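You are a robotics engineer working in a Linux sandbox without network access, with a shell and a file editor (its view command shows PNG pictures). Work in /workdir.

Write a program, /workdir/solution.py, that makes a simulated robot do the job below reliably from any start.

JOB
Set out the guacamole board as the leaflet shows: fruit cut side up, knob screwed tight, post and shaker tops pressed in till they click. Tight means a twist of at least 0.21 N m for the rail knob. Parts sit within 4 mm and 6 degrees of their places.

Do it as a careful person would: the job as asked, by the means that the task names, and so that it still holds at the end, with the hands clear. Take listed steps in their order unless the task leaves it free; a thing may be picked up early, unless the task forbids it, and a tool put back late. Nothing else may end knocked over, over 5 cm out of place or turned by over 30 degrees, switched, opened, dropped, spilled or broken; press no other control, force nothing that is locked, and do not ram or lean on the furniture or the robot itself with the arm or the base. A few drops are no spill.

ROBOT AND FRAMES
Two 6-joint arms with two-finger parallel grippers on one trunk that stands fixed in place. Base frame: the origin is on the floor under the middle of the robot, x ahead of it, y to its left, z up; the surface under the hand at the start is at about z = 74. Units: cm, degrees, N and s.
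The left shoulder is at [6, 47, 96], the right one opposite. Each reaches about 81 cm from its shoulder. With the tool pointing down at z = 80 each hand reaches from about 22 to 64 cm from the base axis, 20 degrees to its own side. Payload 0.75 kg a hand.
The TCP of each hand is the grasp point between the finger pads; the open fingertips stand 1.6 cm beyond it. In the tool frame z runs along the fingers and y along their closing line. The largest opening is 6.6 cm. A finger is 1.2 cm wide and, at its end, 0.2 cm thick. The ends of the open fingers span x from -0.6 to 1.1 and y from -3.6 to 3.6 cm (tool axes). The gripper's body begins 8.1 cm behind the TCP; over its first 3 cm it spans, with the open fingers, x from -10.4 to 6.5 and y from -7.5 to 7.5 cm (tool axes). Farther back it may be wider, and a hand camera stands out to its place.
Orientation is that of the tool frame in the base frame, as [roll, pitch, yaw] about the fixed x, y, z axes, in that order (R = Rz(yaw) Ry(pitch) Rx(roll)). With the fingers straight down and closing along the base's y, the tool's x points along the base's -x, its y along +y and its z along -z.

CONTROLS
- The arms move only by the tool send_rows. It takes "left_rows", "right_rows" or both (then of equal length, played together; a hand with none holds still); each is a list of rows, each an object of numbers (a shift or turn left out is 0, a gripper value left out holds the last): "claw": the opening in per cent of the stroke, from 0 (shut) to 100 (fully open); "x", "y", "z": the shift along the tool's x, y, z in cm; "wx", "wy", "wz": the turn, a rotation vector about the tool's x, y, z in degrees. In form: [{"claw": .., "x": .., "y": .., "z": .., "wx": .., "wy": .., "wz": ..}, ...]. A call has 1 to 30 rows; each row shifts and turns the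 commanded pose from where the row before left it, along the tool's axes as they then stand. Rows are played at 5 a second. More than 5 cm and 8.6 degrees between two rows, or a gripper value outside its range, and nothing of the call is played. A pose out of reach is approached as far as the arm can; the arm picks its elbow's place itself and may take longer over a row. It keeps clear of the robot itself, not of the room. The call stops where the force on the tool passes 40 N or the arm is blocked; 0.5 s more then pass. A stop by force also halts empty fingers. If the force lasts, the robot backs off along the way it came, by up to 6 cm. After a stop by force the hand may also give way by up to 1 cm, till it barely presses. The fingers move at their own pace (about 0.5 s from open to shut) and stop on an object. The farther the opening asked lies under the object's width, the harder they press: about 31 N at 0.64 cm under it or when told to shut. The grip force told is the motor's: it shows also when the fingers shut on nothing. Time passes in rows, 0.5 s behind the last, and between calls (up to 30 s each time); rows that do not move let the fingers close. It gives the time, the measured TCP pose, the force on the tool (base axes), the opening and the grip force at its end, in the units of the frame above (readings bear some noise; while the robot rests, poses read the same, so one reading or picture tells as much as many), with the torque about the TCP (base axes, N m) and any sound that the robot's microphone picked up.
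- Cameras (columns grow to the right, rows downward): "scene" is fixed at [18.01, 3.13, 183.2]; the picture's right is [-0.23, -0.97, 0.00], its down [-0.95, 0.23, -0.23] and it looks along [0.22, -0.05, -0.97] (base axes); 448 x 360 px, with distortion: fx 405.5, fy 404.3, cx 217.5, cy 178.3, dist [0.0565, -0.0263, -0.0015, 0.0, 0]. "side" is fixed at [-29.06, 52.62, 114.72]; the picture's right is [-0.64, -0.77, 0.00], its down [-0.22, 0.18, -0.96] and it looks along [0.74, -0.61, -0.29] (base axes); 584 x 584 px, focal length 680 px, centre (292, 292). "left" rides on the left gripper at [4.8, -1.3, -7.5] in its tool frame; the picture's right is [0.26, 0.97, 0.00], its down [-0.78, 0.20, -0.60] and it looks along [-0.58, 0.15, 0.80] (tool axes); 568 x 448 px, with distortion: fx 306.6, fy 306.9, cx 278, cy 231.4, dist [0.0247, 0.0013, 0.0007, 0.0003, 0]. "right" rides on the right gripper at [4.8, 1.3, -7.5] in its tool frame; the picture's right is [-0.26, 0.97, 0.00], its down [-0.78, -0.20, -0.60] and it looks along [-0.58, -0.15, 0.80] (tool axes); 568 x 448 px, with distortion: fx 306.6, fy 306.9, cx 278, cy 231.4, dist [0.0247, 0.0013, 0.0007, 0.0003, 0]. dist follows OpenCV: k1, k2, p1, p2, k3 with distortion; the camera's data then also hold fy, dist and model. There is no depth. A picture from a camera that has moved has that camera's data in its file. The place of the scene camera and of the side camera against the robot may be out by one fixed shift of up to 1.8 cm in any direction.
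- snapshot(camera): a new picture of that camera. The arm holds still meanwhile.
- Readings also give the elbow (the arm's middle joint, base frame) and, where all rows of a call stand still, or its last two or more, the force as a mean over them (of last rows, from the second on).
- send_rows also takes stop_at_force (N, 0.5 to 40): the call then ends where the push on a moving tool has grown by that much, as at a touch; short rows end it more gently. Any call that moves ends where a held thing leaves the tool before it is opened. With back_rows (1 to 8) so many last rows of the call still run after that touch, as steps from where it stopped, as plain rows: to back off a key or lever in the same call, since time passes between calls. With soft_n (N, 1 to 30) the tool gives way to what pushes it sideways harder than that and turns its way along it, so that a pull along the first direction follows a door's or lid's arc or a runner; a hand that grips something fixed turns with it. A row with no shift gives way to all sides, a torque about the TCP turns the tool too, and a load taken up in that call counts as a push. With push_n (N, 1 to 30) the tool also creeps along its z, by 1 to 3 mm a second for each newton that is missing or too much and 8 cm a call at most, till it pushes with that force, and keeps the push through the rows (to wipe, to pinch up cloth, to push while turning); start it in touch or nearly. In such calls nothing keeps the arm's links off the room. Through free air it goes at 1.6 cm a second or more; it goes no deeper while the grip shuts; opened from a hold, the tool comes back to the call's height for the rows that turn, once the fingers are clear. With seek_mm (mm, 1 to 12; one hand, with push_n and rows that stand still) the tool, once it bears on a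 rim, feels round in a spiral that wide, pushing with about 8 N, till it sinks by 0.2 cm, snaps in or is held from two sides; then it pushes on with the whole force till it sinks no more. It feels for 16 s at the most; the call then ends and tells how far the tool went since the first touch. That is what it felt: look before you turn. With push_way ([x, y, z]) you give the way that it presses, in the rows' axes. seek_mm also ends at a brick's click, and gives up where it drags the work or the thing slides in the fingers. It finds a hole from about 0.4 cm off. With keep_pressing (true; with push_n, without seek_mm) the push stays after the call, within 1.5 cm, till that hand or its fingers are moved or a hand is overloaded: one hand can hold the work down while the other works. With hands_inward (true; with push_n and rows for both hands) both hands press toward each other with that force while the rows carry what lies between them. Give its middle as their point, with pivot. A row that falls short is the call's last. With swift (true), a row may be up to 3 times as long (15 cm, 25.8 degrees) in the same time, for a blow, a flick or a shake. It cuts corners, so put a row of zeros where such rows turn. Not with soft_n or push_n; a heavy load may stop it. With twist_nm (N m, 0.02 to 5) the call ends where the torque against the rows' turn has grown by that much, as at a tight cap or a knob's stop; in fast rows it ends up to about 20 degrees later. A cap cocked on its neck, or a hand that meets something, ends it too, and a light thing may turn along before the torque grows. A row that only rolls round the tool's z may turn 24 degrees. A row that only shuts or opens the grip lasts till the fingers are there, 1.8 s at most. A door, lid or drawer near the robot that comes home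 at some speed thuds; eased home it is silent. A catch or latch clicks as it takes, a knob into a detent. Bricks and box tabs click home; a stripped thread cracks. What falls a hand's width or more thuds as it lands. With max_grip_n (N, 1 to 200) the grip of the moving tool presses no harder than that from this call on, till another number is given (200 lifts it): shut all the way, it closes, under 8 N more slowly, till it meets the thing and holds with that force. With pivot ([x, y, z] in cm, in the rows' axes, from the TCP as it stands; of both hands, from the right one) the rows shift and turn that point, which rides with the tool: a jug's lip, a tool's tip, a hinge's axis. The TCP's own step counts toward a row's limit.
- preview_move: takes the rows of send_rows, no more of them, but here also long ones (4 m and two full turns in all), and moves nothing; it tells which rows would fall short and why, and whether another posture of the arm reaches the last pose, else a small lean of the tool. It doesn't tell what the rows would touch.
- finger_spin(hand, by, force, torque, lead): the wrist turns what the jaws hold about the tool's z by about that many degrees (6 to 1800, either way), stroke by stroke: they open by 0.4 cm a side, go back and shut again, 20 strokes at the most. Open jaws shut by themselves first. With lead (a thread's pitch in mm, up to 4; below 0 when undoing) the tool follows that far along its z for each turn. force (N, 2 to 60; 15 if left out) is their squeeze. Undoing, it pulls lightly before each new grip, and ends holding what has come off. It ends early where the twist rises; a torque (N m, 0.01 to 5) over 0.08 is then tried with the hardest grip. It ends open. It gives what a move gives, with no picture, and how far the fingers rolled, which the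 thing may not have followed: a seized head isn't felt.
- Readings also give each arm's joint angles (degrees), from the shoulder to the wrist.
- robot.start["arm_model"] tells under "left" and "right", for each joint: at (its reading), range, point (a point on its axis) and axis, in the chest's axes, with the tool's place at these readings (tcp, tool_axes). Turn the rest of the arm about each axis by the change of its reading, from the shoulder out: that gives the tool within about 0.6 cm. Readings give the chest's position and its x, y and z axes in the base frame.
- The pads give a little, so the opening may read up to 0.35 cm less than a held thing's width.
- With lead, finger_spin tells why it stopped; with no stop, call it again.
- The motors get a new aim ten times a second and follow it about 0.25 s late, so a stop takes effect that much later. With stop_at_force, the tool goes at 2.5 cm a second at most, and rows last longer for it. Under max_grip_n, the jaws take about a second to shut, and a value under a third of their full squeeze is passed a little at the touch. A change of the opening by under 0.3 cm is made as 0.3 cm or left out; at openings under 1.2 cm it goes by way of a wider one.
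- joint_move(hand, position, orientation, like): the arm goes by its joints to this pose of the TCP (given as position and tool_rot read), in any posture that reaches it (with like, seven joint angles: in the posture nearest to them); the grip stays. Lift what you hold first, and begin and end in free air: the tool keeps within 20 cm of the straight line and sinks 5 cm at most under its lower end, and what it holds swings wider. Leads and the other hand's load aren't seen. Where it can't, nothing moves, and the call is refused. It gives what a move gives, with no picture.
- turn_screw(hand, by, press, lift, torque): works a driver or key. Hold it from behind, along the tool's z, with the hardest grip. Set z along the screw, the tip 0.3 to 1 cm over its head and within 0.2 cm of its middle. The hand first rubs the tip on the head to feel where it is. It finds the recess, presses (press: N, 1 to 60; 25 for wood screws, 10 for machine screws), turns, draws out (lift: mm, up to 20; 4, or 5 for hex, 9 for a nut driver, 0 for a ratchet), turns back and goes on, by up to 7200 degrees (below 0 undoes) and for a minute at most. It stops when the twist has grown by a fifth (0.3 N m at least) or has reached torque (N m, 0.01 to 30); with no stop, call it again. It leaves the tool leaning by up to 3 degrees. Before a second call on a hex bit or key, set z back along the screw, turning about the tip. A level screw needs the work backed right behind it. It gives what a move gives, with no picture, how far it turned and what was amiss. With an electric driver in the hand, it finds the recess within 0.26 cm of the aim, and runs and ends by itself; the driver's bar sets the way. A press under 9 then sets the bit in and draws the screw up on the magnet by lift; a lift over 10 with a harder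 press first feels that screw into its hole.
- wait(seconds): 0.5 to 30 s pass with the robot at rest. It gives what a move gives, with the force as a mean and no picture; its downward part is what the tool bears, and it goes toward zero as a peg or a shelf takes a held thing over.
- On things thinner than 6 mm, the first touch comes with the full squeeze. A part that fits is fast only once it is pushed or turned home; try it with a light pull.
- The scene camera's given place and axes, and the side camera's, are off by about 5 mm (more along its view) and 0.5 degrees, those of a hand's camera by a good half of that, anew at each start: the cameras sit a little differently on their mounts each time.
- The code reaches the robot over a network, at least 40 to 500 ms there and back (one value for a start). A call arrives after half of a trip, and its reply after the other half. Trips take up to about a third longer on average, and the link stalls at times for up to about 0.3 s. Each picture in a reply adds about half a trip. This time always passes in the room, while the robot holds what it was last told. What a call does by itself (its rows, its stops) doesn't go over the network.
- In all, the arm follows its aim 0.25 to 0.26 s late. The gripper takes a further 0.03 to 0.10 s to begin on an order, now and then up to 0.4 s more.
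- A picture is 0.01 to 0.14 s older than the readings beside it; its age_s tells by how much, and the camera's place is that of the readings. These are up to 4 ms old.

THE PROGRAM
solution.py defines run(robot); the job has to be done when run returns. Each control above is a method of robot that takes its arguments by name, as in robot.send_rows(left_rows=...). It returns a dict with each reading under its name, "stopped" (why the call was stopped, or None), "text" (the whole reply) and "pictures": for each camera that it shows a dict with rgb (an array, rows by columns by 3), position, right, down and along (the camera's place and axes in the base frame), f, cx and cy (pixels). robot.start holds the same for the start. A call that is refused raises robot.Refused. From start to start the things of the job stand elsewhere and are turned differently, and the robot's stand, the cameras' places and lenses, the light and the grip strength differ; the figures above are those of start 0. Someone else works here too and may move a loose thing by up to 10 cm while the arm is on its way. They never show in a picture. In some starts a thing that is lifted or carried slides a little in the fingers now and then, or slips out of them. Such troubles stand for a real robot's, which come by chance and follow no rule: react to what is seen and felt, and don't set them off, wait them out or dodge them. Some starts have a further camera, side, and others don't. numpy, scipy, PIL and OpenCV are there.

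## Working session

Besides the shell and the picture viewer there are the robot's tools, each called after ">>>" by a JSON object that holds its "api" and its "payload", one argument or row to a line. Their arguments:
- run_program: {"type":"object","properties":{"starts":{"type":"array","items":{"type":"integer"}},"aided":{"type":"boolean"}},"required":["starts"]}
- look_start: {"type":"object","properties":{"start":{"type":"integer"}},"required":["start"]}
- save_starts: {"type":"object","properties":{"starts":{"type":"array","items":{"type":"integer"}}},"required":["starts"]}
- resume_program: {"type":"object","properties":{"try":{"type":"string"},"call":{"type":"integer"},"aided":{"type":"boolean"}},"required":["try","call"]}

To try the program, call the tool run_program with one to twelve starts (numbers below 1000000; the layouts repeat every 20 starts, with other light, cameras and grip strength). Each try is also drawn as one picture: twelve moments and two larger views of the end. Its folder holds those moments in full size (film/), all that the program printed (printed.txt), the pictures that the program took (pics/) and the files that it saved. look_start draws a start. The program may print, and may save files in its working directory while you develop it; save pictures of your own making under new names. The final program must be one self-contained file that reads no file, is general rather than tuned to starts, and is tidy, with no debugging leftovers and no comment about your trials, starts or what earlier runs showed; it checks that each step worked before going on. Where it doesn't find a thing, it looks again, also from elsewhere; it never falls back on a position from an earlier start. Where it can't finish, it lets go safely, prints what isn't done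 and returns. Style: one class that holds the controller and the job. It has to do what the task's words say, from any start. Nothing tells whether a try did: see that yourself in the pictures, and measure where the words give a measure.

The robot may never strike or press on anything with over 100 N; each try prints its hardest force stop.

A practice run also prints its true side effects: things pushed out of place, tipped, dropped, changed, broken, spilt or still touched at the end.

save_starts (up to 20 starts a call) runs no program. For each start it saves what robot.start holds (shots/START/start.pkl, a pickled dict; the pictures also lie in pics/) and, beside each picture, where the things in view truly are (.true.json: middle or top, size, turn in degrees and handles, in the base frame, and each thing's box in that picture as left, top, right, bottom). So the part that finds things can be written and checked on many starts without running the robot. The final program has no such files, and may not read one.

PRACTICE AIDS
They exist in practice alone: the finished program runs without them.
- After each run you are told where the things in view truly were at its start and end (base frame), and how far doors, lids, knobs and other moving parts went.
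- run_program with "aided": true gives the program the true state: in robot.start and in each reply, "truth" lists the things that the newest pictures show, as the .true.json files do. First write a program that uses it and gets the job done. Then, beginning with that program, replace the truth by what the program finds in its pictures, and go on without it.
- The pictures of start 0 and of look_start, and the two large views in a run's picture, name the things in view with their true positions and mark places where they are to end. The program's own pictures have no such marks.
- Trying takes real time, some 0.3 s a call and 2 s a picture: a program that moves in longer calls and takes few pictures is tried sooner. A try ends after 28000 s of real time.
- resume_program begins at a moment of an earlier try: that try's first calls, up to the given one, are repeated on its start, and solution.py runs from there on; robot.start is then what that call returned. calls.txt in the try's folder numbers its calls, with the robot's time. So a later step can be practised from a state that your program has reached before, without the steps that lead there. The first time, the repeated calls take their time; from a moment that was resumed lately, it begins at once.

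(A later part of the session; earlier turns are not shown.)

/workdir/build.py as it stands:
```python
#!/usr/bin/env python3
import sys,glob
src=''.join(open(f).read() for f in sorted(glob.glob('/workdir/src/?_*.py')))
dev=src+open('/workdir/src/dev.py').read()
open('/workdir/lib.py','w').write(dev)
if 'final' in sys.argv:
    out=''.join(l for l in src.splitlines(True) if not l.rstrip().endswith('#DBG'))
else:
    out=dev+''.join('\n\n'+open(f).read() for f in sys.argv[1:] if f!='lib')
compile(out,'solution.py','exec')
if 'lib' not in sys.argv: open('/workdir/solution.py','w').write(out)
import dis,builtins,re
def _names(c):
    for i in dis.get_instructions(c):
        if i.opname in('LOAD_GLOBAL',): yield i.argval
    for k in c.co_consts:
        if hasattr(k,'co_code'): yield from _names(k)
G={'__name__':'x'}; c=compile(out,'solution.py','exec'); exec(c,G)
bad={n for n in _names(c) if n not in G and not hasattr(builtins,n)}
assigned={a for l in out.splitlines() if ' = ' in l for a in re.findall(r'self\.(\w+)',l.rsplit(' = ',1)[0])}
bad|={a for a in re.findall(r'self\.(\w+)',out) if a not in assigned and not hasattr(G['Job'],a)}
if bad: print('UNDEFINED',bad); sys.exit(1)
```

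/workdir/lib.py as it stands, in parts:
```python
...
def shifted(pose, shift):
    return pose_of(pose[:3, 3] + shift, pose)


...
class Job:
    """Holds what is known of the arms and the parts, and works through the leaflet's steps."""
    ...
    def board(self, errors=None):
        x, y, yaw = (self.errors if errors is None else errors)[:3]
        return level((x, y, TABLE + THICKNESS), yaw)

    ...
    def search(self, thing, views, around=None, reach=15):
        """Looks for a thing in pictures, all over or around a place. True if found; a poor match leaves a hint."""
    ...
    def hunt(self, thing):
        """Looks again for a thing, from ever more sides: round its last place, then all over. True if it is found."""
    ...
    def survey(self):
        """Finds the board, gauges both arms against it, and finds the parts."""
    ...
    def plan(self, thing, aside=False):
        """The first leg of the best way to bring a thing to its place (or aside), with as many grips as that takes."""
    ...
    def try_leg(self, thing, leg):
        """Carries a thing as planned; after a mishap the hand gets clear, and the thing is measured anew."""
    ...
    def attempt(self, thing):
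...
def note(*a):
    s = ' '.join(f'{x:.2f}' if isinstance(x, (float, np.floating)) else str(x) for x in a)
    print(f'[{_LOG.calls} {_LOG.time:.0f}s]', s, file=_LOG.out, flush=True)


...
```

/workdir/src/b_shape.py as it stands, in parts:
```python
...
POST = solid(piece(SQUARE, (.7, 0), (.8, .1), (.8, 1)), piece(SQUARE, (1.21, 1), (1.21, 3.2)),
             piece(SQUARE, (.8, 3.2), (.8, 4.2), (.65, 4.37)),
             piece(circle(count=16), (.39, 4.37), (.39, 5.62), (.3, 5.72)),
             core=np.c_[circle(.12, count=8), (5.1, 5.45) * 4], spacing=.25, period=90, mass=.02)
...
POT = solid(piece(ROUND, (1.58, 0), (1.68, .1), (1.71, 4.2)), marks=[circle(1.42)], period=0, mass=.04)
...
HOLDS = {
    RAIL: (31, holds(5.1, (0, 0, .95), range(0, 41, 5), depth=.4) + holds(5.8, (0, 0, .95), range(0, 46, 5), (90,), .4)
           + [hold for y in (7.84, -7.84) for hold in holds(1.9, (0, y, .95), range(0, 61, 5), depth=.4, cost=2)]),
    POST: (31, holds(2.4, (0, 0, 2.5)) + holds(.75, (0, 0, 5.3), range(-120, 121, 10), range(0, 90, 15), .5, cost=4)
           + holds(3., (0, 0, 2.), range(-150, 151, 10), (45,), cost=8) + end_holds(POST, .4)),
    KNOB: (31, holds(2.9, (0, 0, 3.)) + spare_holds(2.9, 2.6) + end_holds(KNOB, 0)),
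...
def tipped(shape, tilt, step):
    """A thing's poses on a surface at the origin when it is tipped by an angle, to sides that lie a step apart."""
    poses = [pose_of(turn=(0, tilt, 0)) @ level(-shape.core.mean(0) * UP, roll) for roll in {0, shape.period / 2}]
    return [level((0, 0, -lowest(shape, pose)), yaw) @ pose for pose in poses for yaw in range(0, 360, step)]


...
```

```bash
cd /workdir && cat > exp_end.py <<'E'
def _main(robot):
    job = Job(robot); job.survey()
    by = {t.name: t for t in job.steps}
    def to(t, place, n=3):
        keep, t.place = t.place, place
        for _ in range(n):
            if t.pose is None and not job.hunt(t): break
            leg = job.plan(t)
            if not leg: note('NOPLAN'); break
            last, leg.final = leg.final, False
            note('WIDTH', leg.width)
            job.try_leg(t, leg)
            if last: break
        t.place = keep
    for name, sign in (('chili cup', -1), ('knob', 1), ('salt pot', -1), ('post', 1)):
        t = by[name]; home = inv(job.board()) @ t.pose; sh = t.shape
        a, b = ((-8.6, -3.8), (-8.8, 4.3))[::-sign]
        P = tipped(sh, 90, 30)
        to(t, shifted(P[6], (*a, 0)))
        full = HOLDS[sh]; HOLDS[sh] = (31, [h for h in full[1] if h.cost == 15])
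        to(t, shifted(P[4 if sign < 0 else 8], (*b, 0)), 2)
        HOLDS[sh] = full
        if sh in (POT, POST): job.attempt(t)
        else: to(t, home)
E
./build.py exp_end.py
```

```text
(no output)
```

>>> {"api": "run_program", "payload": {
  "starts": [340,348,346],
  "aided": true
}}

```text
start 340: the program ran to its end; ended at 490 s after 261 calls; force stops 0; side effects: none; picture: runs/036_start340/film.png
truly, at the start (base frame, cm): guacamole board middle [49.4, -8.3, 75.2], turned -92.0 degrees; cup rail middle [30.2, -8.5, 74.6], turned -90.0 degrees; onion cup middle [54.7, -35.2, 77.1], turned -90.0 degrees; tomato cup middle [45.8, 17.9, 77.1], turned -90.0 degrees; cilantro cup middle [38.2, 18.0, 77.1], turned -90.0 degrees; chili cup middle [57.0, -44.7, 77.1], turned -139.0 degrees; stone mortar middle [56.2, 31.0, 77.3], turned -145.0 degrees; stone pestle middle [47.2, -47.2, 78.0], turned -90.0 degrees; halved avocado middle [39.1, 27.9, 75.9], turned 90.0 degrees; halved lime middle [37.8, -33.3, 75.8], turned 3.0 degrees; halved avocado middle [31.7, 28.0, 75.9], turned 90.0 degrees; halved lime middle [33.8, -44.6, 75.8], turned -90.0 degrees; salt pot middle [48.6, -33.4, 76.6], turned 65.0 degrees; pepper pot middle [49.3, -40.2, 76.6], turned 6.0 degrees; rail post middle [62.0, 14.9, 76.9], turned 73.0 degrees; rail knob middle [29.6, 19.8, 76.3], turned -124.0 degrees
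truly, at the end (base frame, cm): guacamole board middle [49.4, -8.3, 75.2], turned -92.0 degrees; cup rail middle [30.2, -8.5, 74.6], turned -90.0 degrees; onion cup middle [54.7, -35.2, 77.1], turned -90.0 degrees; tomato cup middle [45.8, 17.9, 77.1], turned -90.0 degrees; cilantro cup middle [38.2, 18.0, 77.1], turned -90.0 degrees; chili cup middle [56.9, -44.6, 77.1], turned 9.0 degrees; stone mortar middle [56.2, 31.0, 77.3], turned -145.0 degrees; stone pestle middle [47.2, -47.2, 78.0], turned -90.0 degrees; halved avocado middle [39.1, 27.9, 75.9], turned 90.0 degrees; halved lime middle [37.8, -33.3, 75.8], turned 4.0 degrees; halved avocado middle [31.7, 28.0, 75.9], turned 90.0 degrees; halved lime middle [33.8, -44.6, 75.8], turned -90.0 degrees; salt pot middle [46.8, -18.2, 77.4], turned 72.0 degrees; pepper pot middle [49.3, -40.2, 76.6], turned 6.0 degrees; rail post middle [57.2, -8.6, 78.2], turned 89.0 degrees; rail knob middle [29.8, 19.9, 76.3], turned -39.0 degrees

start 348: the program ran to its end; ended at 492 s after 280 calls; force stops 0; side effects: none; picture: runs/036_start348/film.png
truly, at the start (base frame, cm): guacamole board middle [48.8, -8.8, 75.2], turned -88.0 degrees; cup rail middle [30.6, -8.1, 74.6], turned -89.0 degrees; onion cup middle [53.2, -34.4, 77.1], turned -88.0 degrees; tomato cup middle [47.6, 19.0, 77.1], turned -106.0 degrees; cilantro cup middle [39.3, 16.8, 77.1], turned -91.0 degrees; chili cup middle [53.5, -42.2, 77.1], turned -88.0 degrees; stone mortar middle [53.3, 29.0, 77.4], turned 11.0 degrees; stone pestle middle [46.2, -46.7, 78.0], turned -88.0 degrees; halved avocado middle [40.4, 26.7, 75.9], turned 89.0 degrees; halved lime middle [32.4, -35.9, 75.8], turned -88.0 degrees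; halved avocado middle [33.0, 26.9, 75.9], turned 89.0 degrees; halved lime middle [32.7, -44.7, 75.8], turned -88.0 degrees; salt pot middle [47.4, -32.9, 76.6], turned 32.0 degrees; pepper pot middle [46.2, -40.3, 76.6], turned -88.0 degrees; rail post middle [62.7, 17.3, 76.9], turned 129.0 degrees; rail knob middle [32.5, 15.6, 76.3], turned -169.0 degrees
truly, at the end (base frame, cm): guacamole board middle [48.8, -8.8, 75.2], turned -88.0 degrees; cup rail middle [30.6, -8.1, 74.6], turned -89.0 degrees; onion cup middle [53.2, -34.4, 77.1], turned -88.0 degrees; tomato cup middle [47.6, 19.0, 77.1], turned -106.0 degrees; cilantro cup middle [39.3, 16.8, 77.1], turned -91.0 degrees; chili cup middle [53.6, -42.3, 77.1], turned 96.0 degrees; stone mortar middle [53.3, 29.0, 77.4], turned 11.0 degrees; stone pestle middle [46.2, -46.7, 78.0], turned -88.0 degrees; halved avocado middle [40.4, 26.7, 75.9], turned 89.0 degrees; halved lime middle [32.4, -35.9, 75.8], turned -88.0 degrees; halved avocado middle [33.0, 26.9, 75.9], turned 89.0 degrees; halved lime middle [32.7, -44.7, 75.8], turned -88.0 degrees; salt pot middle [46.9, -18.8, 77.4], turned 166.0 degrees; pepper pot middle [46.2, -40.3, 76.6], turned -88.0 degrees; rail post middle [56.6, -8.4, 78.2], turned 3.0 degrees; rail knob middle [32.4, 15.4, 76.3], turned -48.0 degrees

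start 346: the program ran to its end; ended at 916 s after 425 calls; force stops 0; side effects: none; picture: runs/036_start346/film.png
truly, at the start (base frame, cm): guacamole board middle [54.2, -3.7, 75.2], turned -88.0 degrees; cup rail middle [35.8, -0.7, 74.6], turned -89.0 degrees; onion cup middle [59.7, -30.2, 77.1], turned -90.0 degrees; tomato cup middle [52.3, 20.9, 77.1], turned -12.0 degrees; cilantro cup middle [44.2, 22.2, 77.1], turned -87.0 degrees; chili cup middle [73.6, -37.0, 76.6], turned 15.0 degrees; stone mortar middle [56.7, 39.8, 77.3], turned -63.0 degrees; stone pestle middle [55.4, -41.7, 78.0], turned 40.0 degrees; halved avocado middle [44.5, 32.2, 75.9], turned 93.0 degrees; halved lime middle [38.8, -30.8, 75.8], turned -90.0 degrees; halved avocado middle [34.8, 31.1, 75.9], turned -88.0 degrees; halved lime middle [38.5, -43.8, 75.8], turned -54.0 degrees; salt pot middle [52.4, -29.4, 76.6], turned -90.0 degrees; pepper pot middle [54.0, -34.6, 76.6], turned 69.0 degrees; rail post middle [66.4, 25.2, 76.9], turned 9.0 degrees; rail knob middle [37.0, 21.9, 76.3], turned -87.0 degrees
truly, at the end (base frame, cm): guacamole board middle [54.2, -3.7, 75.2], turned -88.0 degrees; cup rail middle [34.7, -0.9, 74.6], turned -91.0 degrees; onion cup middle [59.7, -30.2, 77.1], turned -90.0 degrees; tomato cup middle [52.3, 20.9, 77.1], turned -12.0 degrees; cilantro cup middle [44.2, 22.2, 77.1], turned -87.0 degrees; chili cup middle [73.5, -37.2, 76.6], turned -69.0 degrees; stone mortar middle [56.7, 39.8, 77.3], turned -63.0 degrees; stone pestle middle [55.4, -41.7, 78.0], turned 40.0 degrees; halved avocado middle [44.5, 32.2, 75.9], turned 93.0 degrees; halved lime middle [38.8, -30.8, 75.8], turned -90.0 degrees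; halved avocado middle [34.8, 31.1, 75.9], turned -88.0 degrees; halved lime middle [38.5, -43.8, 75.8], turned -54.0 degrees; salt pot middle [52.3, -13.8, 77.4], turned -38.0 degrees; pepper pot middle [54.0, -34.6, 76.6], turned 69.0 degrees; rail post middle [62.0, -3.4, 78.2], turned 3.0 degrees; rail knob middle [36.8, 22.1, 76.3], turned 71.0 degrees
Trying again: the post has turned too far in the fingers.
Trying again: the post has turned too far in the fingers.
```

```bash
cd /workdir; python - <<'E'
import re
for r in (340,348,346):
    s=''
    for l in open(f'runs/036_start{r}/out.txt'):
        if m:=re.search(r'WIDTH (\S+)',l): w=m[1]
        if m:=re.search(r'\] LEG (\S+).* (left|right) ',l): s+=f' | {m[1]} {m[2][0]} {w}'; w='-'
        if m:=re.search(r'closed (\S+)',l): s+=' c'+m[1]
        if m:=re.search(r'SET .* (True|False) \[(.*)\]',l): v=list(map(float,m[2].split())); s+=' %s %.1f'%(m[1][0],(v[0]**2+v[1]**2)**.5)
        if 'TROUBLE' in l: s+=' TROUBLE'
        if 'NOPLAN' in l: s+=' NOPLAN'
    print(r,s)
E
```

```text
340  | chili r 4.30 c4.32 T 0.2 | chili r 5.20 c5.13 T 1.0 | chili r 4.30 c4.25 T 0.1 | knob l 2.90 c2.86 T 2.0 | knob r 3.70 c3.65 T 0.1 | knob r 2.90 c2.88 T 0.2 | salt r 3.30 c3.31 T 0.3 | salt r 4.20 c4.12 T 0.3 | salt r - c3.29 T 0.1 | post l 2.40 c2.29 T 0.4 | post r 5.72 c5.63 T 0.2 | post r - c2.29 T 0.1
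348  | chili r 4.30 c4.23 T 0.2 | chili r 5.20 c5.11 T 1.2 | chili r 4.30 c4.30 T 0.2 | knob r 2.90 c2.87 T 0.1 | knob r 3.70 c3.64 F 0.2 | knob r 2.90 c2.83 T 0.2 | salt r 3.30 c3.29 T 0.4 | salt r 4.20 c4.13 T 1.1 | salt r - c3.33 T 0.1 | post l 2.40 c2.27 T 0.4 | post r 2.40 c2.27 T 0.2 | post r 5.72 c5.63 T 0.1 | post r - c2.27 T 0.0
346  | chili r 4.30 c4.26 T 0.4 | chili r 5.20 c5.12 F 0.1 | chili l 4.30 c4.30 T 0.4 | chili r 4.30 c4.28 T 0.2 | knob l 2.90 c2.90 T 0.4 | knob r 3.70 c3.65 T 0.0 | knob r 2.90 c2.81 F 0.1 | knob r 2.90 c2.94 T 0.2 | knob l 2.90 c2.86 T 0.2 | salt r 3.30 c3.30 T 0.5 | salt r 4.20 c4.12 T 1.0 | salt l - c3.28 T 0.2 | salt r - c3.30 T 0.1 | post l 2.40 c2.29 T 0.3 | post l 5.72 c5.63 T 0.4 | post r - c0.61 TROUBLE | post r - c0.61 TROUBLE | post r - c2.29 T 0.1
```

```bash
cd /workdir && ./build.py final && awk 'length>120' solution.py | wc -l; grep -nE 'DBG|note\(|trace_|checkpoint' solution.py; wc -l solution.py; python3 -c "import ast;ast.parse(open('solution.py').read())"; diff <(cat solution_034.py) solution.py; rm -rf src_037; cp -r src src_037; cp solution.py solution_037.py
```

```text
0
1791 solution.py
248a249,254
> def end_holds(shape, depth):
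>     """Holds by both ends of a part, for when it lies so that the fingers can't get at its sides."""
>     return [hold for cant in (90, -90) for hold in holds(shape.height, shape.height / 2 * UP,
>                                                          range(0, shape.period or 1, 10), (0,), depth, cant, 15)]
> 
> 
300,301c306,307
<            + holds(3., (0, 0, 2.), range(-150, 151, 10), (45,), cost=8)),
<     KNOB: (31, holds(2.9, (0, 0, 3.)) + spare_holds(2.9, 2.6)),
---
>            + holds(3., (0, 0, 2.), range(-150, 151, 10), (45,), cost=8) + end_holds(POST, .4)),
>     KNOB: (31, holds(2.9, (0, 0, 3.)) + spare_holds(2.9, 2.6) + end_holds(KNOB, 0)),
303c309
<           + spare_holds(4.3, .8, 2.6, 4.4)),
---
>           + spare_holds(4.3, .8, 2.6, 4.4) + end_holds(CUP, -.8)),
308c314
<     POT: (31, holds(3.3, (0, 0, 3.4), depth=1.) + spare_holds(3.3, .7, 2.)),
---
>     POT: (31, holds(3.3, (0, 0, 3.4), depth=1.) + spare_holds(3.3, .7, 2.) + end_holds(POT, -.4)),
```

>>> {"api": "run_program", "payload": {
  "starts": [606,619,600,601,603,604,607,608,609,613,616,626]
}}

```text
start 606: the program ran to its end; ended at 1266 s after 751 calls; force stops 0; side effects: none; picture: runs/037_start606/film.png
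truly, at the start (base frame, cm): guacamole board middle [54.2, -3.7, 75.2], turned -88.0 degrees; cup rail middle [35.8, -0.7, 74.6], turned -89.0 degrees; onion cup middle [59.7, -30.2, 77.1], turned -90.0 degrees; tomato cup middle [52.3, 20.9, 77.1], turned -12.0 degrees; cilantro cup middle [44.2, 22.2, 77.1], turned -87.0 degrees; chili cup middle [73.6, -37.0, 76.6], turned 15.0 degrees; stone mortar middle [56.7, 39.8, 77.3], turned -63.0 degrees; stone pestle middle [55.4, -41.7, 78.0], turned 40.0 degrees; halved avocado middle [44.5, 32.2, 75.9], turned 93.0 degrees; halved lime middle [38.8, -30.8, 75.8], turned -90.0 degrees; halved avocado middle [34.8, 31.1, 75.9], turned -88.0 degrees; halved lime middle [38.5, -43.8, 75.8], turned -54.0 degrees; salt pot middle [52.4, -29.4, 76.6], turned -90.0 degrees; pepper pot middle [54.0, -34.6, 76.6], turned 69.0 degrees; rail post middle [66.4, 25.2, 76.9], turned 9.0 degrees; rail knob middle [37.0, 21.9, 76.3], turned -87.0 degrees
truly, at the end (base frame, cm): guacamole board middle [54.0, -3.7, 75.2], turned -88.0 degrees; cup rail middle [61.8, -3.5, 79.2], turned -89.0 degrees; onion cup middle [61.6, 7.4, 78.9], turned -58.0 degrees; tomato cup middle [61.7, 1.2, 78.9], turned -99.0 degrees; cilantro cup middle [61.9, -8.2, 78.9], turned -140.0 degrees; chili cup middle [61.9, -14.4, 78.9], turned 57.0 degrees; stone mortar middle [49.8, -3.9, 78.2], turned 149.0 degrees; stone pestle middle [55.8, -10.2, 78.8], turned 84.0 degrees; halved avocado middle [53.0, 7.6, 76.7], turned 91.0 degrees; halved lime middle [46.3, -18.8, 76.7], turned 16.0 degrees; halved avocado middle [45.5, 7.3, 76.7], turned 92.0 degrees; halved lime middle [46.2, -12.7, 76.7], turned -24.0 degrees; salt pot middle [52.1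, -13.8, 77.4], turned -92.0 degrees; pepper pot middle [52.2, -18.8, 77.4], turned 113.0 degrees; rail post middle [61.8, -3.5, 78.2], turned -90.0 degrees; rail knob middle [61.8, -3.5, 81.6], turned 151.0 degrees
Trying again: the cilantro cup slipped out of the fingers.
The board is set out.

start 619: the program ran to its end; ended at 1345 s after 807 calls; force stops 0; side effects: none; picture: runs/037_start619/film.png
truly, at the start (base frame, cm): guacamole board middle [54.7, -9.2, 75.2], turned -86.0 degrees; cup rail middle [35.1, -7.0, 74.6], turned -96.0 degrees; onion cup middle [58.6, -35.4, 77.1], turned -90.0 degrees; tomato cup middle [51.8, 15.6, 77.1], turned -54.0 degrees; cilantro cup middle [45.2, 17.8, 77.1], turned -90.0 degrees; chili cup middle [71.9, -39.1, 76.6], turned 178.0 degrees; stone mortar middle [60.8, 31.8, 77.4], turned 128.0 degrees; stone pestle middle [54.6, -46.0, 78.0], turned -55.0 degrees; halved avocado middle [46.0, 27.8, 75.9], turned 90.0 degrees; halved lime middle [37.7, -36.0, 75.8], turned -90.0 degrees; halved avocado middle [38.6, 27.8, 75.9], turned 90.0 degrees; halved lime middle [35.3, -48.9, 75.8], turned 0.0 degrees; salt pot middle [52.9, -34.3, 76.6], turned -149.0 degrees; pepper pot middle [52.7, -40.0, 76.6], turned -6.0 degrees; rail post middle [69.3, 18.6, 76.2], turned 105.0 degrees; rail knob middle [38.0, 17.8, 76.3], turned -90.0 degrees
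truly, at the end (base frame, cm): guacamole board middle [54.6, -9.2, 75.2], turned -86.0 degrees; cup rail middle [62.4, -8.7, 79.2], turned -86.0 degrees; onion cup middle [61.5, 2.2, 78.9], turned -23.0 degrees; tomato cup middle [62.0, -4.0, 78.9], turned -118.0 degrees; cilantro cup middle [62.7, -13.4, 78.9], turned -122.0 degrees; chili cup middle [63.1, -19.6, 78.9], turned -140.0 degrees; stone mortar middle [50.5, -9.5, 78.2], turned 155.0 degrees; stone pestle middle [56.6, -15.6, 78.8], turned -71.0 degrees; halved avocado middle [53.1, 1.8, 76.8], turned 93.0 degrees; halved lime middle [47.2, -24.6, 76.7], turned -154.0 degrees; halved avocado middle [45.7, 1.5, 76.7], turned 95.0 degrees; halved lime middle [47.0, -18.6, 76.7], turned 35.0 degrees; salt pot middle [53.0, -19.4, 77.4], turned -130.0 degrees; pepper pot middle [53.4, -24.3, 77.4], turned -2.0 degrees; rail post middle [62.4, -8.7, 78.2], turned -178.0 degrees; rail knob middle [62.4, -8.7, 81.6], turned -165.0 degrees
Trying again: the onion cup is not seen where it was.
Trying again: the pepper pot slipped out of the fingers.
Trying again: the shaker top slipped out of the fingers.
The board is set out.

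start 600: the program ran to its end; ended at 1236 s after 737 calls; force stops 0; side effects: none; picture: runs/037_start600/film.png
truly, at the start (base frame, cm): guacamole board middle [49.4, -8.3, 75.2], turned -92.0 degrees; cup rail middle [30.2, -8.5, 74.6], turned -90.0 degrees; onion cup middle [54.7, -35.2, 77.1], turned -90.0 degrees; tomato cup middle [45.8, 17.9, 77.1], turned -90.0 degrees; cilantro cup middle [38.2, 18.0, 77.1], turned -90.0 degrees; chili cup middle [57.0, -44.7, 77.1], turned -139.0 degrees; stone mortar middle [56.2, 31.0, 77.3], turned -145.0 degrees; stone pestle middle [47.2, -47.2, 78.0], turned -90.0 degrees; halved avocado middle [39.1, 27.9, 75.9], turned 90.0 degrees; halved lime middle [37.8, -33.3, 75.8], turned 3.0 degrees; halved avocado middle [31.7, 28.0, 75.9], turned 90.0 degrees; halved lime middle [33.8, -44.6, 75.8], turned -90.0 degrees; salt pot middle [48.6, -33.4, 76.6], turned 65.0 degrees; pepper pot middle [49.3, -40.2, 76.6], turned 6.0 degrees; rail post middle [62.0, 14.9, 76.9], turned 73.0 degrees; rail knob middle [29.6, 19.8, 76.3], turned -124.0 degrees
truly, at the end (base frame, cm): guacamole board middle [48.9, -8.7, 75.2], turned -92.0 degrees; cup rail middle [56.6, -9.0, 79.2], turned 88.0 degrees; onion cup middle [57.1, 1.8, 78.9], turned -129.0 degrees; tomato cup middle [56.8, -4.4, 78.9], turned -172.0 degrees; cilantro cup middle [56.5, -13.8, 78.9], turned -84.0 degrees; chili cup middle [56.3, -19.9, 78.9], turned -94.0 degrees; stone mortar middle [44.7, -8.5, 78.2], turned -92.0 degrees; stone pestle middle [50.2, -15.2, 78.8], turned -110.0 degrees; halved avocado middle [41.2, 2.8, 76.7], turned 89.0 degrees; halved lime middle [40.0, -23.2, 76.7], turned 110.0 degrees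; halved avocado middle [48.5, 2.7, 76.7], turned 88.0 degrees; halved lime middle [40.3, -17.1, 76.7], turned 7.0 degrees; salt pot middle [46.3, -18.6, 77.4], turned 114.0 degrees; pepper pot middle [46.0, -23.7, 77.4], turned 116.0 degrees; rail post middle [56.6, -9.0, 78.2], turned -1.0 degrees; rail knob middle [56.6, -9.0, 81.6], turned -175.0 degrees
Trying again: the tomato cup slipped out of the fingers.
Trying again: the cilantro cup did not go in.
Trying again: the pepper pot slipped out of the fingers.
Trying again: the pepper pot slipped out of the fingers.
The board is set out.

start 601: the program ran to its end; ended at 1244 s after 596 calls; force stops 0; side effects: none; picture: runs/037_start601/film.png
truly, at the start (base frame, cm): guacamole board middle [42.9, -4.0, 75.2], turned -86.0 degrees; cup rail middle [24.6, -5.0, 74.6], turned -90.0 degrees; onion cup middle [49.7, -30.2, 77.1], turned -90.0 degrees; tomato cup middle [42.7, 23.5, 77.1], turned -96.0 degrees; cilantro cup middle [34.6, 25.4, 77.1], turned -91.0 degrees; chili cup middle [62.0, -31.3, 76.6], turned -15.0 degrees; stone mortar middle [47.5, 39.2, 77.4], turned 116.0 degrees; stone pestle middle [42.2, -42.2, 78.0], turned -90.0 degrees; halved avocado middle [35.6, 35.3, 75.9], turned 89.0 degrees; halved lime middle [28.8, -30.8, 75.8], turned -90.0 degrees; halved avocado middle [28.2, 35.5, 75.9], turned 89.0 degrees; halved lime middle [28.5, -43.7, 75.8], turned 78.0 degrees; salt pot middle [42.4, -29.4, 76.6], turned -90.0 degrees; pepper pot middle [42.4, -35.8, 76.6], turned -90.0 degrees; rail post middle [51.3, 28.3, 77.4], turned 131.0 degrees; rail knob middle [26.4, 24.4, 76.3], turned 114.0 degrees
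truly, at the end (base frame, cm): guacamole board middle [42.7, -3.7, 75.2], turned -85.0 degrees; cup rail middle [50.5, -3.1, 79.2], turned 95.0 degrees; onion cup middle [49.5, 7.7, 78.9], turned 25.0 degrees; tomato cup middle [50.0, 1.6, 78.9], turned -80.0 degrees; cilantro cup middle [50.9, -7.8, 78.9], turned -24.0 degrees; chili cup middle [51.4, -14.0, 78.9], turned 26.0 degrees; stone mortar middle [38.4, -4.0, 78.2], turned 35.0 degrees; stone pestle middle [44.8, -10.0, 78.8], turned -108.0 degrees; halved avocado middle [41.1, 7.4, 76.7], turned 92.0 degrees; halved lime middle [35.5, -19.1, 76.7], turned 0.0 degrees; halved avocado middle [33.9, 6.8, 76.7], turned 93.0 degrees; halved lime middle [35.3, -13.1, 76.7], turned 171.0 degrees; salt pot middle [41.3, -13.9, 77.4], turned -43.0 degrees; pepper pot middle [41.7, -18.9, 77.4], turned -35.0 degrees; rail post middle [50.5, -3.1, 78.2], turned 3.0 degrees; rail knob middle [50.5, -3.1, 81.6], turned -174.0 degrees
The board is set out.

start 603: the program ran to its end; ended at 1078 s after 676 calls; force stops 0; side effects: none; picture: runs/037_start603/film.png
truly, at the start (base frame, cm): guacamole board middle [48.1, -4.8, 75.2], turned -89.0 degrees; cup rail middle [30.8, -4.9, 74.6], turned -90.0 degrees; onion cup middle [65.5, -39.6, 76.6], turned 0.0 degrees; tomato cup middle [47.4, 22.8, 77.1], turned -88.0 degrees; cilantro cup middle [39.8, 22.5, 77.1], turned -88.0 degrees; chili cup middle [65.1, -31.1, 76.6], turned -157.0 degrees; stone mortar middle [51.2, 32.6, 77.4], turned -88.0 degrees; stone pestle middle [47.2, -42.2, 78.0], turned -90.0 degrees; halved avocado middle [40.2, 32.5, 75.9], turned 92.0 degrees; halved lime middle [33.8, -30.8, 75.8], turned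 -90.0 degrees; halved avocado middle [32.8, 32.2, 75.9], turned 92.0 degrees; halved lime middle [31.6, -38.5, 75.8], turned -2.0 degrees; salt pot middle [47.4, -29.4, 76.6], turned -90.0 degrees; pepper pot middle [47.4, -35.8, 76.6], turned -90.0 degrees; rail post middle [63.1, 29.4, 75.2], turned -102.0 degrees; rail knob middle [31.4, 23.0, 76.3], turned 165.0 degrees
truly, at the end (base frame, cm): guacamole board middle [48.1, -4.9, 75.2], turned -90.0 degrees; cup rail middle [55.8, -4.8, 79.2], turned 90.0 degrees; onion cup middle [55.8, 6.1, 78.9], turned 37.0 degrees; tomato cup middle [55.9, -0.1, 78.9], turned 174.0 degrees; cilantro cup middle [55.9, -9.5, 78.9], turned -103.0 degrees; chili cup middle [56.0, -15.7, 78.9], turned -125.0 degrees; stone mortar middle [43.8, -4.8, 78.2], turned 150.0 degrees; stone pestle middle [49.7, -11.3, 78.8], turned -119.0 degrees; halved avocado middle [47.2, 6.4, 76.7], turned 87.0 degrees; halved lime middle [39.8, -13.6, 76.7], turned -85.0 degrees; halved avocado middle [39.9, 6.3, 76.7], turned 90.0 degrees; halved lime middle [40.0, -19.6, 76.7], turned 107.0 degrees; salt pot middle [46.0, -14.9, 77.4], turned -62.0 degrees; pepper pot middle [46.0, -19.9, 77.4], turned -38.0 degrees; rail post middle [55.9, -4.8, 78.2], turned -89.0 degrees; rail knob middle [55.9, -4.8, 81.6], turned 29.0 degrees
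The board is set out.

start 604: the program ran to its end; ended at 1018 s after 611 calls; force stops 0; side effects: none; picture: runs/037_start604/film.png
truly, at the start (base frame, cm): guacamole board middle [48.6, -7.7, 75.2], turned -86.0 degrees; cup rail middle [29.7, -1.1, 74.6], turned -87.0 degrees; onion cup middle [64.4, -32.5, 76.6], turned -155.0 degrees; tomato cup middle [46.9, 21.4, 77.1], turned -87.0 degrees; cilantro cup middle [41.1, 18.8, 77.1], turned -93.0 degrees; chili cup middle [53.9, -42.8, 77.1], turned -115.0 degrees; stone mortar middle [59.5, 35.8, 77.1], turned 8.0 degrees; stone pestle middle [46.3, -46.2, 78.0], turned -88.0 degrees; halved avocado middle [39.6, 31.0, 75.9], turned 93.0 degrees; halved lime middle [32.6, -35.2, 75.8], turned -88.0 degrees; halved avocado middle [32.2, 30.6, 75.9], turned 93.0 degrees; halved lime middle [32.8, -44.0, 75.8], turned -88.0 degrees; salt pot middle [46.1, -33.4, 76.6], turned -88.0 degrees; pepper pot middle [46.3, -39.8, 76.6], turned -88.0 degrees; rail post middle [56.0, 19.9, 77.4], turned -49.0 degrees; rail knob middle [32.1, 20.6, 76.3], turned -87.0 degrees
truly, at the end (base frame, cm): guacamole board middle [48.5, -7.7, 75.2], turned -86.0 degrees; cup rail middle [56.3, -7.2, 79.2], turned 93.0 degrees; onion cup middle [55.6, 3.6, 78.9], turned -150.0 degrees; tomato cup middle [56.0, -2.5, 78.9], turned 177.0 degrees; cilantro cup middle [56.6, -11.9, 78.9], turned -134.0 degrees; chili cup middle [56.9, -18.1, 78.9], turned -65.0 degrees; stone mortar middle [44.4, -8.0, 78.2], turned -86.0 degrees; stone pestle middle [50.5, -14.1, 78.8], turned -106.0 degrees; halved avocado middle [47.1, 3.3, 76.7], turned 94.0 degrees; halved lime middle [40.8, -17.0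, 76.7], turned -71.0 degrees; halved avocado middle [39.9, 2.9, 76.7], turned 91.0 degrees; halved lime middle [41.2, -23.0, 76.7], turned 32.0 degrees; salt pot middle [46.9, -17.9, 77.4], turned -47.0 degrees; pepper pot middle [47.2, -22.8, 77.4], turned -22.0 degrees; rail post middle [56.3, -7.3, 78.2], turned -86.0 degrees; rail knob middle [56.3, -7.3, 81.6], turned -106.0 degrees
Trying again: the cilantro cup stands otherwise than planned.
The board is set out.

start 607: the program ran to its end; ended at 1546 s after 839 calls; force stops 0; side effects: none; picture: runs/037_start607/film.png
truly, at the start (base frame, cm): guacamole board middle [52.9, -2.2, 75.2], turned -90.0 degrees; cup rail middle [34.4, -5.1, 74.6], turned -89.0 degrees; onion cup middle [67.4, -31.5, 76.6], turned -171.0 degrees; tomato cup middle [51.1, 25.2, 77.1], turned -87.0 degrees; cilantro cup middle [44.0, 24.2, 77.1], turned -30.0 degrees; chili cup middle [57.8, -32.8, 77.1], turned 173.0 degrees; stone mortar middle [57.6, 38.3, 77.4], turned -80.0 degrees; stone pestle middle [52.2, -42.2, 78.0], turned -90.0 degrees; halved avocado middle [43.9, 34.8, 75.9], turned 93.0 degrees; halved lime middle [38.8, -30.8, 75.8], turned -90.0 degrees; halved avocado middle [36.5, 34.5, 75.9], turned 93.0 degrees; halved lime middle [38.2, -42.2, 75.8], turned 108.0 degrees; salt pot middle [51.3, -27.1, 76.6], turned 47.0 degrees; pepper pot middle [58.5, -41.2, 76.6], turned -7.0 degrees; rail post middle [67.7, 21.2, 76.9], turned 129.0 degrees; rail knob middle [35.4, 21.6, 76.3], turned -119.0 degrees
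truly, at the end (base frame, cm): guacamole board middle [52.8, -2.3, 75.2], turned -90.0 degrees; cup rail middle [60.5, -2.4, 79.2], turned -90.0 degrees; onion cup middle [60.4, 8.5, 78.9], turned -138.0 degrees; tomato cup middle [60.4, 2.3, 78.9], turned 163.0 degrees; cilantro cup middle [60.6, -7.1, 78.9], turned -41.0 degrees; chili cup middle [60.6, -13.3, 78.9], turned -157.0 degrees; stone mortar middle [48.7, -2.3, 78.2], turned 150.0 degrees; stone pestle middle [54.3, -8.7, 78.8], turned -41.0 degrees; halved avocado middle [52.1, 8.9, 76.7], turned 90.0 degrees; halved lime middle [44.4, -11.2, 76.7], turned -82.0 degrees; halved avocado middle [44.9, 8.9, 76.7], turned 90.0 degrees; halved lime middle [44.4, -16.9, 76.7], turned -130.0 degrees; salt pot middle [50.4, -12.3, 77.4], turned 89.0 degrees; pepper pot middle [50.4, -17.3, 77.4], turned 42.0 degrees; rail post middle [60.6, -2.4, 78.2], turned 88.0 degrees; rail knob middle [60.6, -2.4, 81.6], turned 110.0 degrees
Trying again: the rail has turned too far in the fingers.
Trying again: the chili cup did not go in.
The board is set out.

start 608: the program ran to its end; ended at 1072 s after 606 calls; force stops 0; side effects: none; picture: runs/037_start608/film.png
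truly, at the start (base frame, cm): guacamole board middle [48.8, -8.8, 75.2], turned -88.0 degrees; cup rail middle [30.6, -8.1, 74.6], turned -89.0 degrees; onion cup middle [53.2, -34.4, 77.1], turned -88.0 degrees; tomato cup middle [47.6, 19.0, 77.1], turned -106.0 degrees; cilantro cup middle [39.3, 16.8, 77.1], turned -91.0 degrees; chili cup middle [53.5, -42.2, 77.1], turned -88.0 degrees; stone mortar middle [53.3, 29.0, 77.4], turned 11.0 degrees; stone pestle middle [46.2, -46.7, 78.0], turned -88.0 degrees; halved avocado middle [40.4, 26.7, 75.9], turned 89.0 degrees; halved lime middle [32.4, -35.9, 75.8], turned -88.0 degrees; halved avocado middle [33.0, 26.9, 75.9], turned 89.0 degrees; halved lime middle [32.7, -44.7, 75.8], turned -88.0 degrees; salt pot middle [47.4, -32.9, 76.6], turned 32.0 degrees; pepper pot middle [46.2, -40.3, 76.6], turned -88.0 degrees; rail post middle [62.7, 17.3, 76.9], turned 129.0 degrees; rail knob middle [32.5, 15.6, 76.3], turned -169.0 degrees
truly, at the end (base frame, cm): guacamole board middle [48.8, -8.8, 75.2], turned -88.0 degrees; cup rail middle [56.6, -8.5, 79.2], turned -87.0 degrees; onion cup middle [56.0, 2.4, 78.9], turned 24.0 degrees; tomato cup middle [56.3, -3.7, 78.9], turned -58.0 degrees; cilantro cup middle [56.8, -13.2, 78.9], turned -95.0 degrees; chili cup middle [57.1, -19.3, 78.9], turned -56.0 degrees; stone mortar middle [44.6, -8.9, 78.2], turned 34.0 degrees; stone pestle middle [50.6, -15.1, 78.8], turned -106.0 degrees; halved avocado middle [47.6, 2.4, 76.7], turned 92.0 degrees; halved lime middle [41.1, -23.7, 76.7], turned 15.0 degrees; halved avocado middle [40.4, 2.1, 76.7], turned 92.0 degrees; halved lime middle [40.9, -17.9, 76.7], turned -67.0 degrees; salt pot middle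 [46.9, -18.9, 77.4], turned 82.0 degrees; pepper pot middle [47.1, -23.9, 77.4], turned -22.0 degrees; rail post middle [56.6, -8.5, 78.2], turned 90.0 degrees; rail knob middle [56.6, -8.5, 81.6], turned 128.0 degrees
Trying again: the chili cup is not seen where it was.
The board is set out.

start 609: the program ran to its end; ended at 1124 s after 655 calls; force stops 0; side effects: none; picture: runs/037_start609/film.png
truly, at the start (base frame, cm): guacamole board middle [48.1, -7.2, 75.2], turned -89.0 degrees; cup rail middle [29.7, -8.2, 74.6], turned -92.0 degrees; onion cup middle [63.7, -34.2, 76.6], turned 45.0 degrees; tomato cup middle [48.8, 22.1, 77.1], turned 11.0 degrees; cilantro cup middle [40.2, 17.8, 77.1], turned -90.0 degrees; chili cup middle [53.3, -38.9, 77.1], turned -76.0 degrees; stone mortar middle [54.4, 36.6, 77.1], turned 114.0 degrees; stone pestle middle [38.1, -43.7, 78.0], turned 151.0 degrees; halved avocado middle [41.0, 27.8, 75.9], turned 90.0 degrees; halved lime middle [32.2, -35.6, 75.8], turned -92.0 degrees; halved avocado middle [33.6, 27.8, 75.9], turned 90.0 degrees; halved lime middle [31.9, -44.4, 75.8], turned -92.0 degrees; salt pot middle [45.8, -34.7, 76.6], turned -92.0 degrees; pepper pot middle [45.6, -41.1, 76.6], turned -92.0 degrees; rail post middle [62.8, 21.6, 76.9], turned -5.0 degrees; rail knob middle [32.9, 15.9, 76.3], turned -126.0 degrees
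truly, at the end (base frame, cm): guacamole board middle [47.7, -7.5, 75.2], turned -90.0 degrees; cup rail middle [55.5, -7.4, 79.2], turned 91.0 degrees; onion cup middle [55.3, 3.5, 78.9], turned 129.0 degrees; tomato cup middle [55.4, -2.7, 78.9], turned 48.0 degrees; cilantro cup middle [55.7, -12.2, 78.9], turned -102.0 degrees; chili cup middle [55.8, -18.3, 78.9], turned -34.0 degrees; stone mortar middle [43.4, -7.4, 78.2], turned 30.0 degrees; stone pestle middle [49.4, -13.9, 78.8], turned 131.0 degrees; halved avocado middle [47.0, 3.8, 76.7], turned 91.0 degrees; halved lime middle [39.7, -22.1, 76.7], turned 14.0 degrees; halved avocado middle [39.7, 3.7, 76.7], turned 90.0 degrees; halved lime middle [39.6, -16.4, 76.7], turned 13.0 degrees; salt pot middle [45.6, -17.5, 77.4], turned -52.0 degrees; pepper pot middle [45.6, -22.5, 77.4], turned -29.0 degrees; rail post middle [55.5, -7.4, 78.2], turned -89.0 degrees; rail knob middle [55.5, -7.4, 81.6], turned -177.0 degrees
Trying again: the tomato cup is not seen where it was.
The board is set out.

start 613: the program ran to its end; ended at 1083 s after 683 calls; force stops 0; side effects: none; picture: runs/037_start613/film.png
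truly, at the start (base frame, cm): guacamole board middle [49.7, -7.4, 75.2], turned -92.0 degrees; cup rail middle [31.8, -9.3, 74.6], turned 89.0 degrees; onion cup middle [64.3, -41.1, 76.6], turned -17.0 degrees; tomato cup middle [46.1, 20.6, 77.1], turned 158.0 degrees; cilantro cup middle [38.1, 16.3, 77.1], turned 128.0 degrees; chili cup middle [53.9, -44.0, 77.1], turned -93.0 degrees; stone mortar middle [48.7, 30.8, 77.4], turned 168.0 degrees; stone pestle middle [46.1, -47.7, 78.0], turned -93.0 degrees; halved avocado middle [38.6, 27.9, 75.9], turned 89.0 degrees; halved lime middle [33.4, -35.6, 75.8], turned -93.0 degrees; halved avocado middle [31.2, 28.1, 75.9], turned 89.0 degrees; halved lime middle [30.0, -43.8, 75.9], turned -168.0 degrees; salt pot middle [47.0, -35.0, 76.6], turned -93.0 degrees; pepper pot middle [46.7, -41.3, 76.6], turned -93.0 degrees; rail post middle [61.0, 17.0, 76.9], turned 62.0 degrees; rail knob middle [28.1, 20.1, 76.3], turned 103.0 degrees
truly, at the end (base frame, cm): guacamole board middle [49.6, -7.5, 75.2], turned -92.0 degrees; cup rail middle [57.4, -7.8, 79.2], turned 88.0 degrees; onion cup middle [57.9, 3.1, 78.9], turned 47.0 degrees; tomato cup middle [57.6, -3.1, 78.9], turned -157.0 degrees; cilantro cup middle [57.2, -12.5, 78.9], turned 119.0 degrees; chili cup middle [57.0, -18.7, 78.9], turned 166.0 degrees; stone mortar middle [45.4, -7.2, 78.2], turned -92.0 degrees; stone pestle middle [50.9, -14.0, 78.8], turned -114.0 degrees; halved avocado middle [41.8, 4.2, 76.7], turned 88.0 degrees; halved lime middle [40.9, -21.8, 76.7], turned 13.0 degrees; halved avocado middle [49.1, 3.9, 76.7], turned 86.0 degrees; halved lime middle [41.2, -15.9, 76.7], turned -71.0 degrees; salt pot middle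 [47.0, -17.4, 77.4], turned -61.0 degrees; pepper pot middle [46.8, -22.4, 77.4], turned -38.0 degrees; rail post middle [57.4, -7.8, 78.2], turned -1.0 degrees; rail knob middle [57.4, -7.8, 81.6], turned 48.0 degrees
Trying again: the onion cup is not seen where it was.
Trying again: the arm was stopped on its way.
Trying again: the avocado stands otherwise than planned.
The board is set out.

start 616: the program ran to its end; ended at 1062 s after 666 calls; force stops 0; side effects: none; picture: runs/037_start616/film.png
truly, at the start (base frame, cm): guacamole board middle [48.3, -7.8, 75.2], turned -93.0 degrees; cup rail middle [29.7, -8.0, 74.6], turned -93.0 degrees; onion cup middle [71.6, -34.7, 76.6], turned 107.0 degrees; tomato cup middle [46.8, 18.5, 77.1], turned -87.0 degrees; cilantro cup middle [39.2, 18.1, 77.1], turned -87.0 degrees; chili cup middle [62.0, -43.6, 76.6], turned -123.0 degrees; stone mortar middle [53.2, 30.5, 77.4], turned -60.0 degrees; stone pestle middle [47.2, -47.2, 78.0], turned -90.0 degrees; halved avocado middle [39.9, 30.2, 75.9], turned 78.0 degrees; halved lime middle [33.8, -35.8, 75.8], turned -90.0 degrees; halved avocado middle [32.1, 27.8, 75.9], turned 93.0 degrees; halved lime middle [34.6, -47.1, 75.8], turned -75.0 degrees; salt pot middle [52.4, -33.9, 76.6], turned -54.0 degrees; pepper pot middle [47.4, -40.8, 76.6], turned -90.0 degrees; rail post middle [62.2, 17.0, 76.9], turned -137.0 degrees; rail knob middle [29.7, 20.6, 76.3], turned 80.0 degrees
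truly, at the end (base frame, cm): guacamole board middle [48.3, -7.7, 75.2], turned -93.0 degrees; cup rail middle [56.1, -8.1, 79.2], turned 87.0 degrees; onion cup middle [56.7, 2.8, 78.9], turned 158.0 degrees; tomato cup middle [56.4, -3.5, 78.9], turned 174.0 degrees; cilantro cup middle [55.8, -12.9, 78.9], turned -94.0 degrees; chili cup middle [55.4, -19.0, 78.9], turned -84.0 degrees; stone mortar middle [44.0, -7.5, 78.2], turned 27.0 degrees; stone pestle middle [49.6, -14.2, 78.8], turned -111.0 degrees; halved avocado middle [47.8, 3.7, 76.7], turned 87.0 degrees; halved lime middle [39.4, -22.0, 76.7], turned 18.0 degrees; halved avocado middle [40.6, 3.9, 76.7], turned 88.0 degrees; halved lime middle [39.8, -16.2, 76.7], turned -49.0 degrees; salt pot middle [45.6, -17.7, 77.4], turned -16.0 degrees; pepper pot middle [45.4, -22.6, 77.4], turned -35.0 degrees; rail post middle [56.1, -8.1, 78.2], turned 179.0 degrees; rail knob middle [56.1, -8.1, 81.6], turned 1.0 degrees
Trying again: the shaker top is not seen where it was.
The board is set out.

start 626: the program ran to its end; ended at 1450 s after 731 calls; force stops 0; side effects: none; picture: runs/037_start626/film.png
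truly, at the start (base frame, cm): guacamole board middle [54.2, -3.7, 75.2], turned -88.0 degrees; cup rail middle [35.8, -0.7, 74.6], turned -89.0 degrees; onion cup middle [59.7, -30.2, 77.1], turned -90.0 degrees; tomato cup middle [52.3, 20.9, 77.1], turned -12.0 degrees; cilantro cup middle [44.2, 22.2, 77.1], turned -87.0 degrees; chili cup middle [73.6, -37.0, 76.6], turned 15.0 degrees; stone mortar middle [56.7, 39.8, 77.3], turned -63.0 degrees; stone pestle middle [55.4, -41.7, 78.0], turned 40.0 degrees; halved avocado middle [44.5, 32.2, 75.9], turned 93.0 degrees; halved lime middle [38.8, -30.8, 75.8], turned -90.0 degrees; halved avocado middle [34.8, 31.1, 75.9], turned -88.0 degrees; halved lime middle [38.5, -43.8, 75.8], turned -54.0 degrees; salt pot middle [52.4, -29.4, 76.6], turned -90.0 degrees; pepper pot middle [54.0, -34.6, 76.6], turned 69.0 degrees; rail post middle [66.4, 25.2, 76.9], turned 9.0 degrees; rail knob middle [37.0, 21.9, 76.3], turned -87.0 degrees
truly, at the end (base frame, cm): guacamole board middle [54.0, -3.8, 75.2], turned -88.0 degrees; cup rail middle [61.8, -3.5, 79.2], turned -88.0 degrees; onion cup middle [61.5, 7.4, 78.9], turned -67.0 degrees; tomato cup middle [61.6, 1.2, 78.9], turned -93.0 degrees; cilantro cup middle [61.9, -8.2, 78.9], turned -91.0 degrees; chili cup middle [62.1, -14.4, 78.9], turned 63.0 degrees; stone mortar middle [49.7, -3.8, 78.2], turned 151.0 degrees; stone pestle middle [55.7, -10.1, 78.8], turned 89.0 degrees; halved avocado middle [53.0, 7.5, 76.7], turned 92.0 degrees; halved lime middle [46.4, -18.6, 76.7], turned 7.0 degrees; halved avocado middle [45.8, 7.2, 76.7], turned 91.0 degrees; halved lime middle [46.0, -12.7, 76.7], turned 34.0 degrees; salt pot middle [52.0, -13.9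, 77.4], turned -100.0 degrees; pepper pot middle [52.2, -18.8, 77.4], turned 117.0 degrees; rail post middle [61.8, -3.5, 78.2], turned -179.0 degrees; rail knob middle [61.8, -3.5, 81.6], turned 154.0 degrees
Trying again: the rail slipped out of the fingers.
The board is set out.
```

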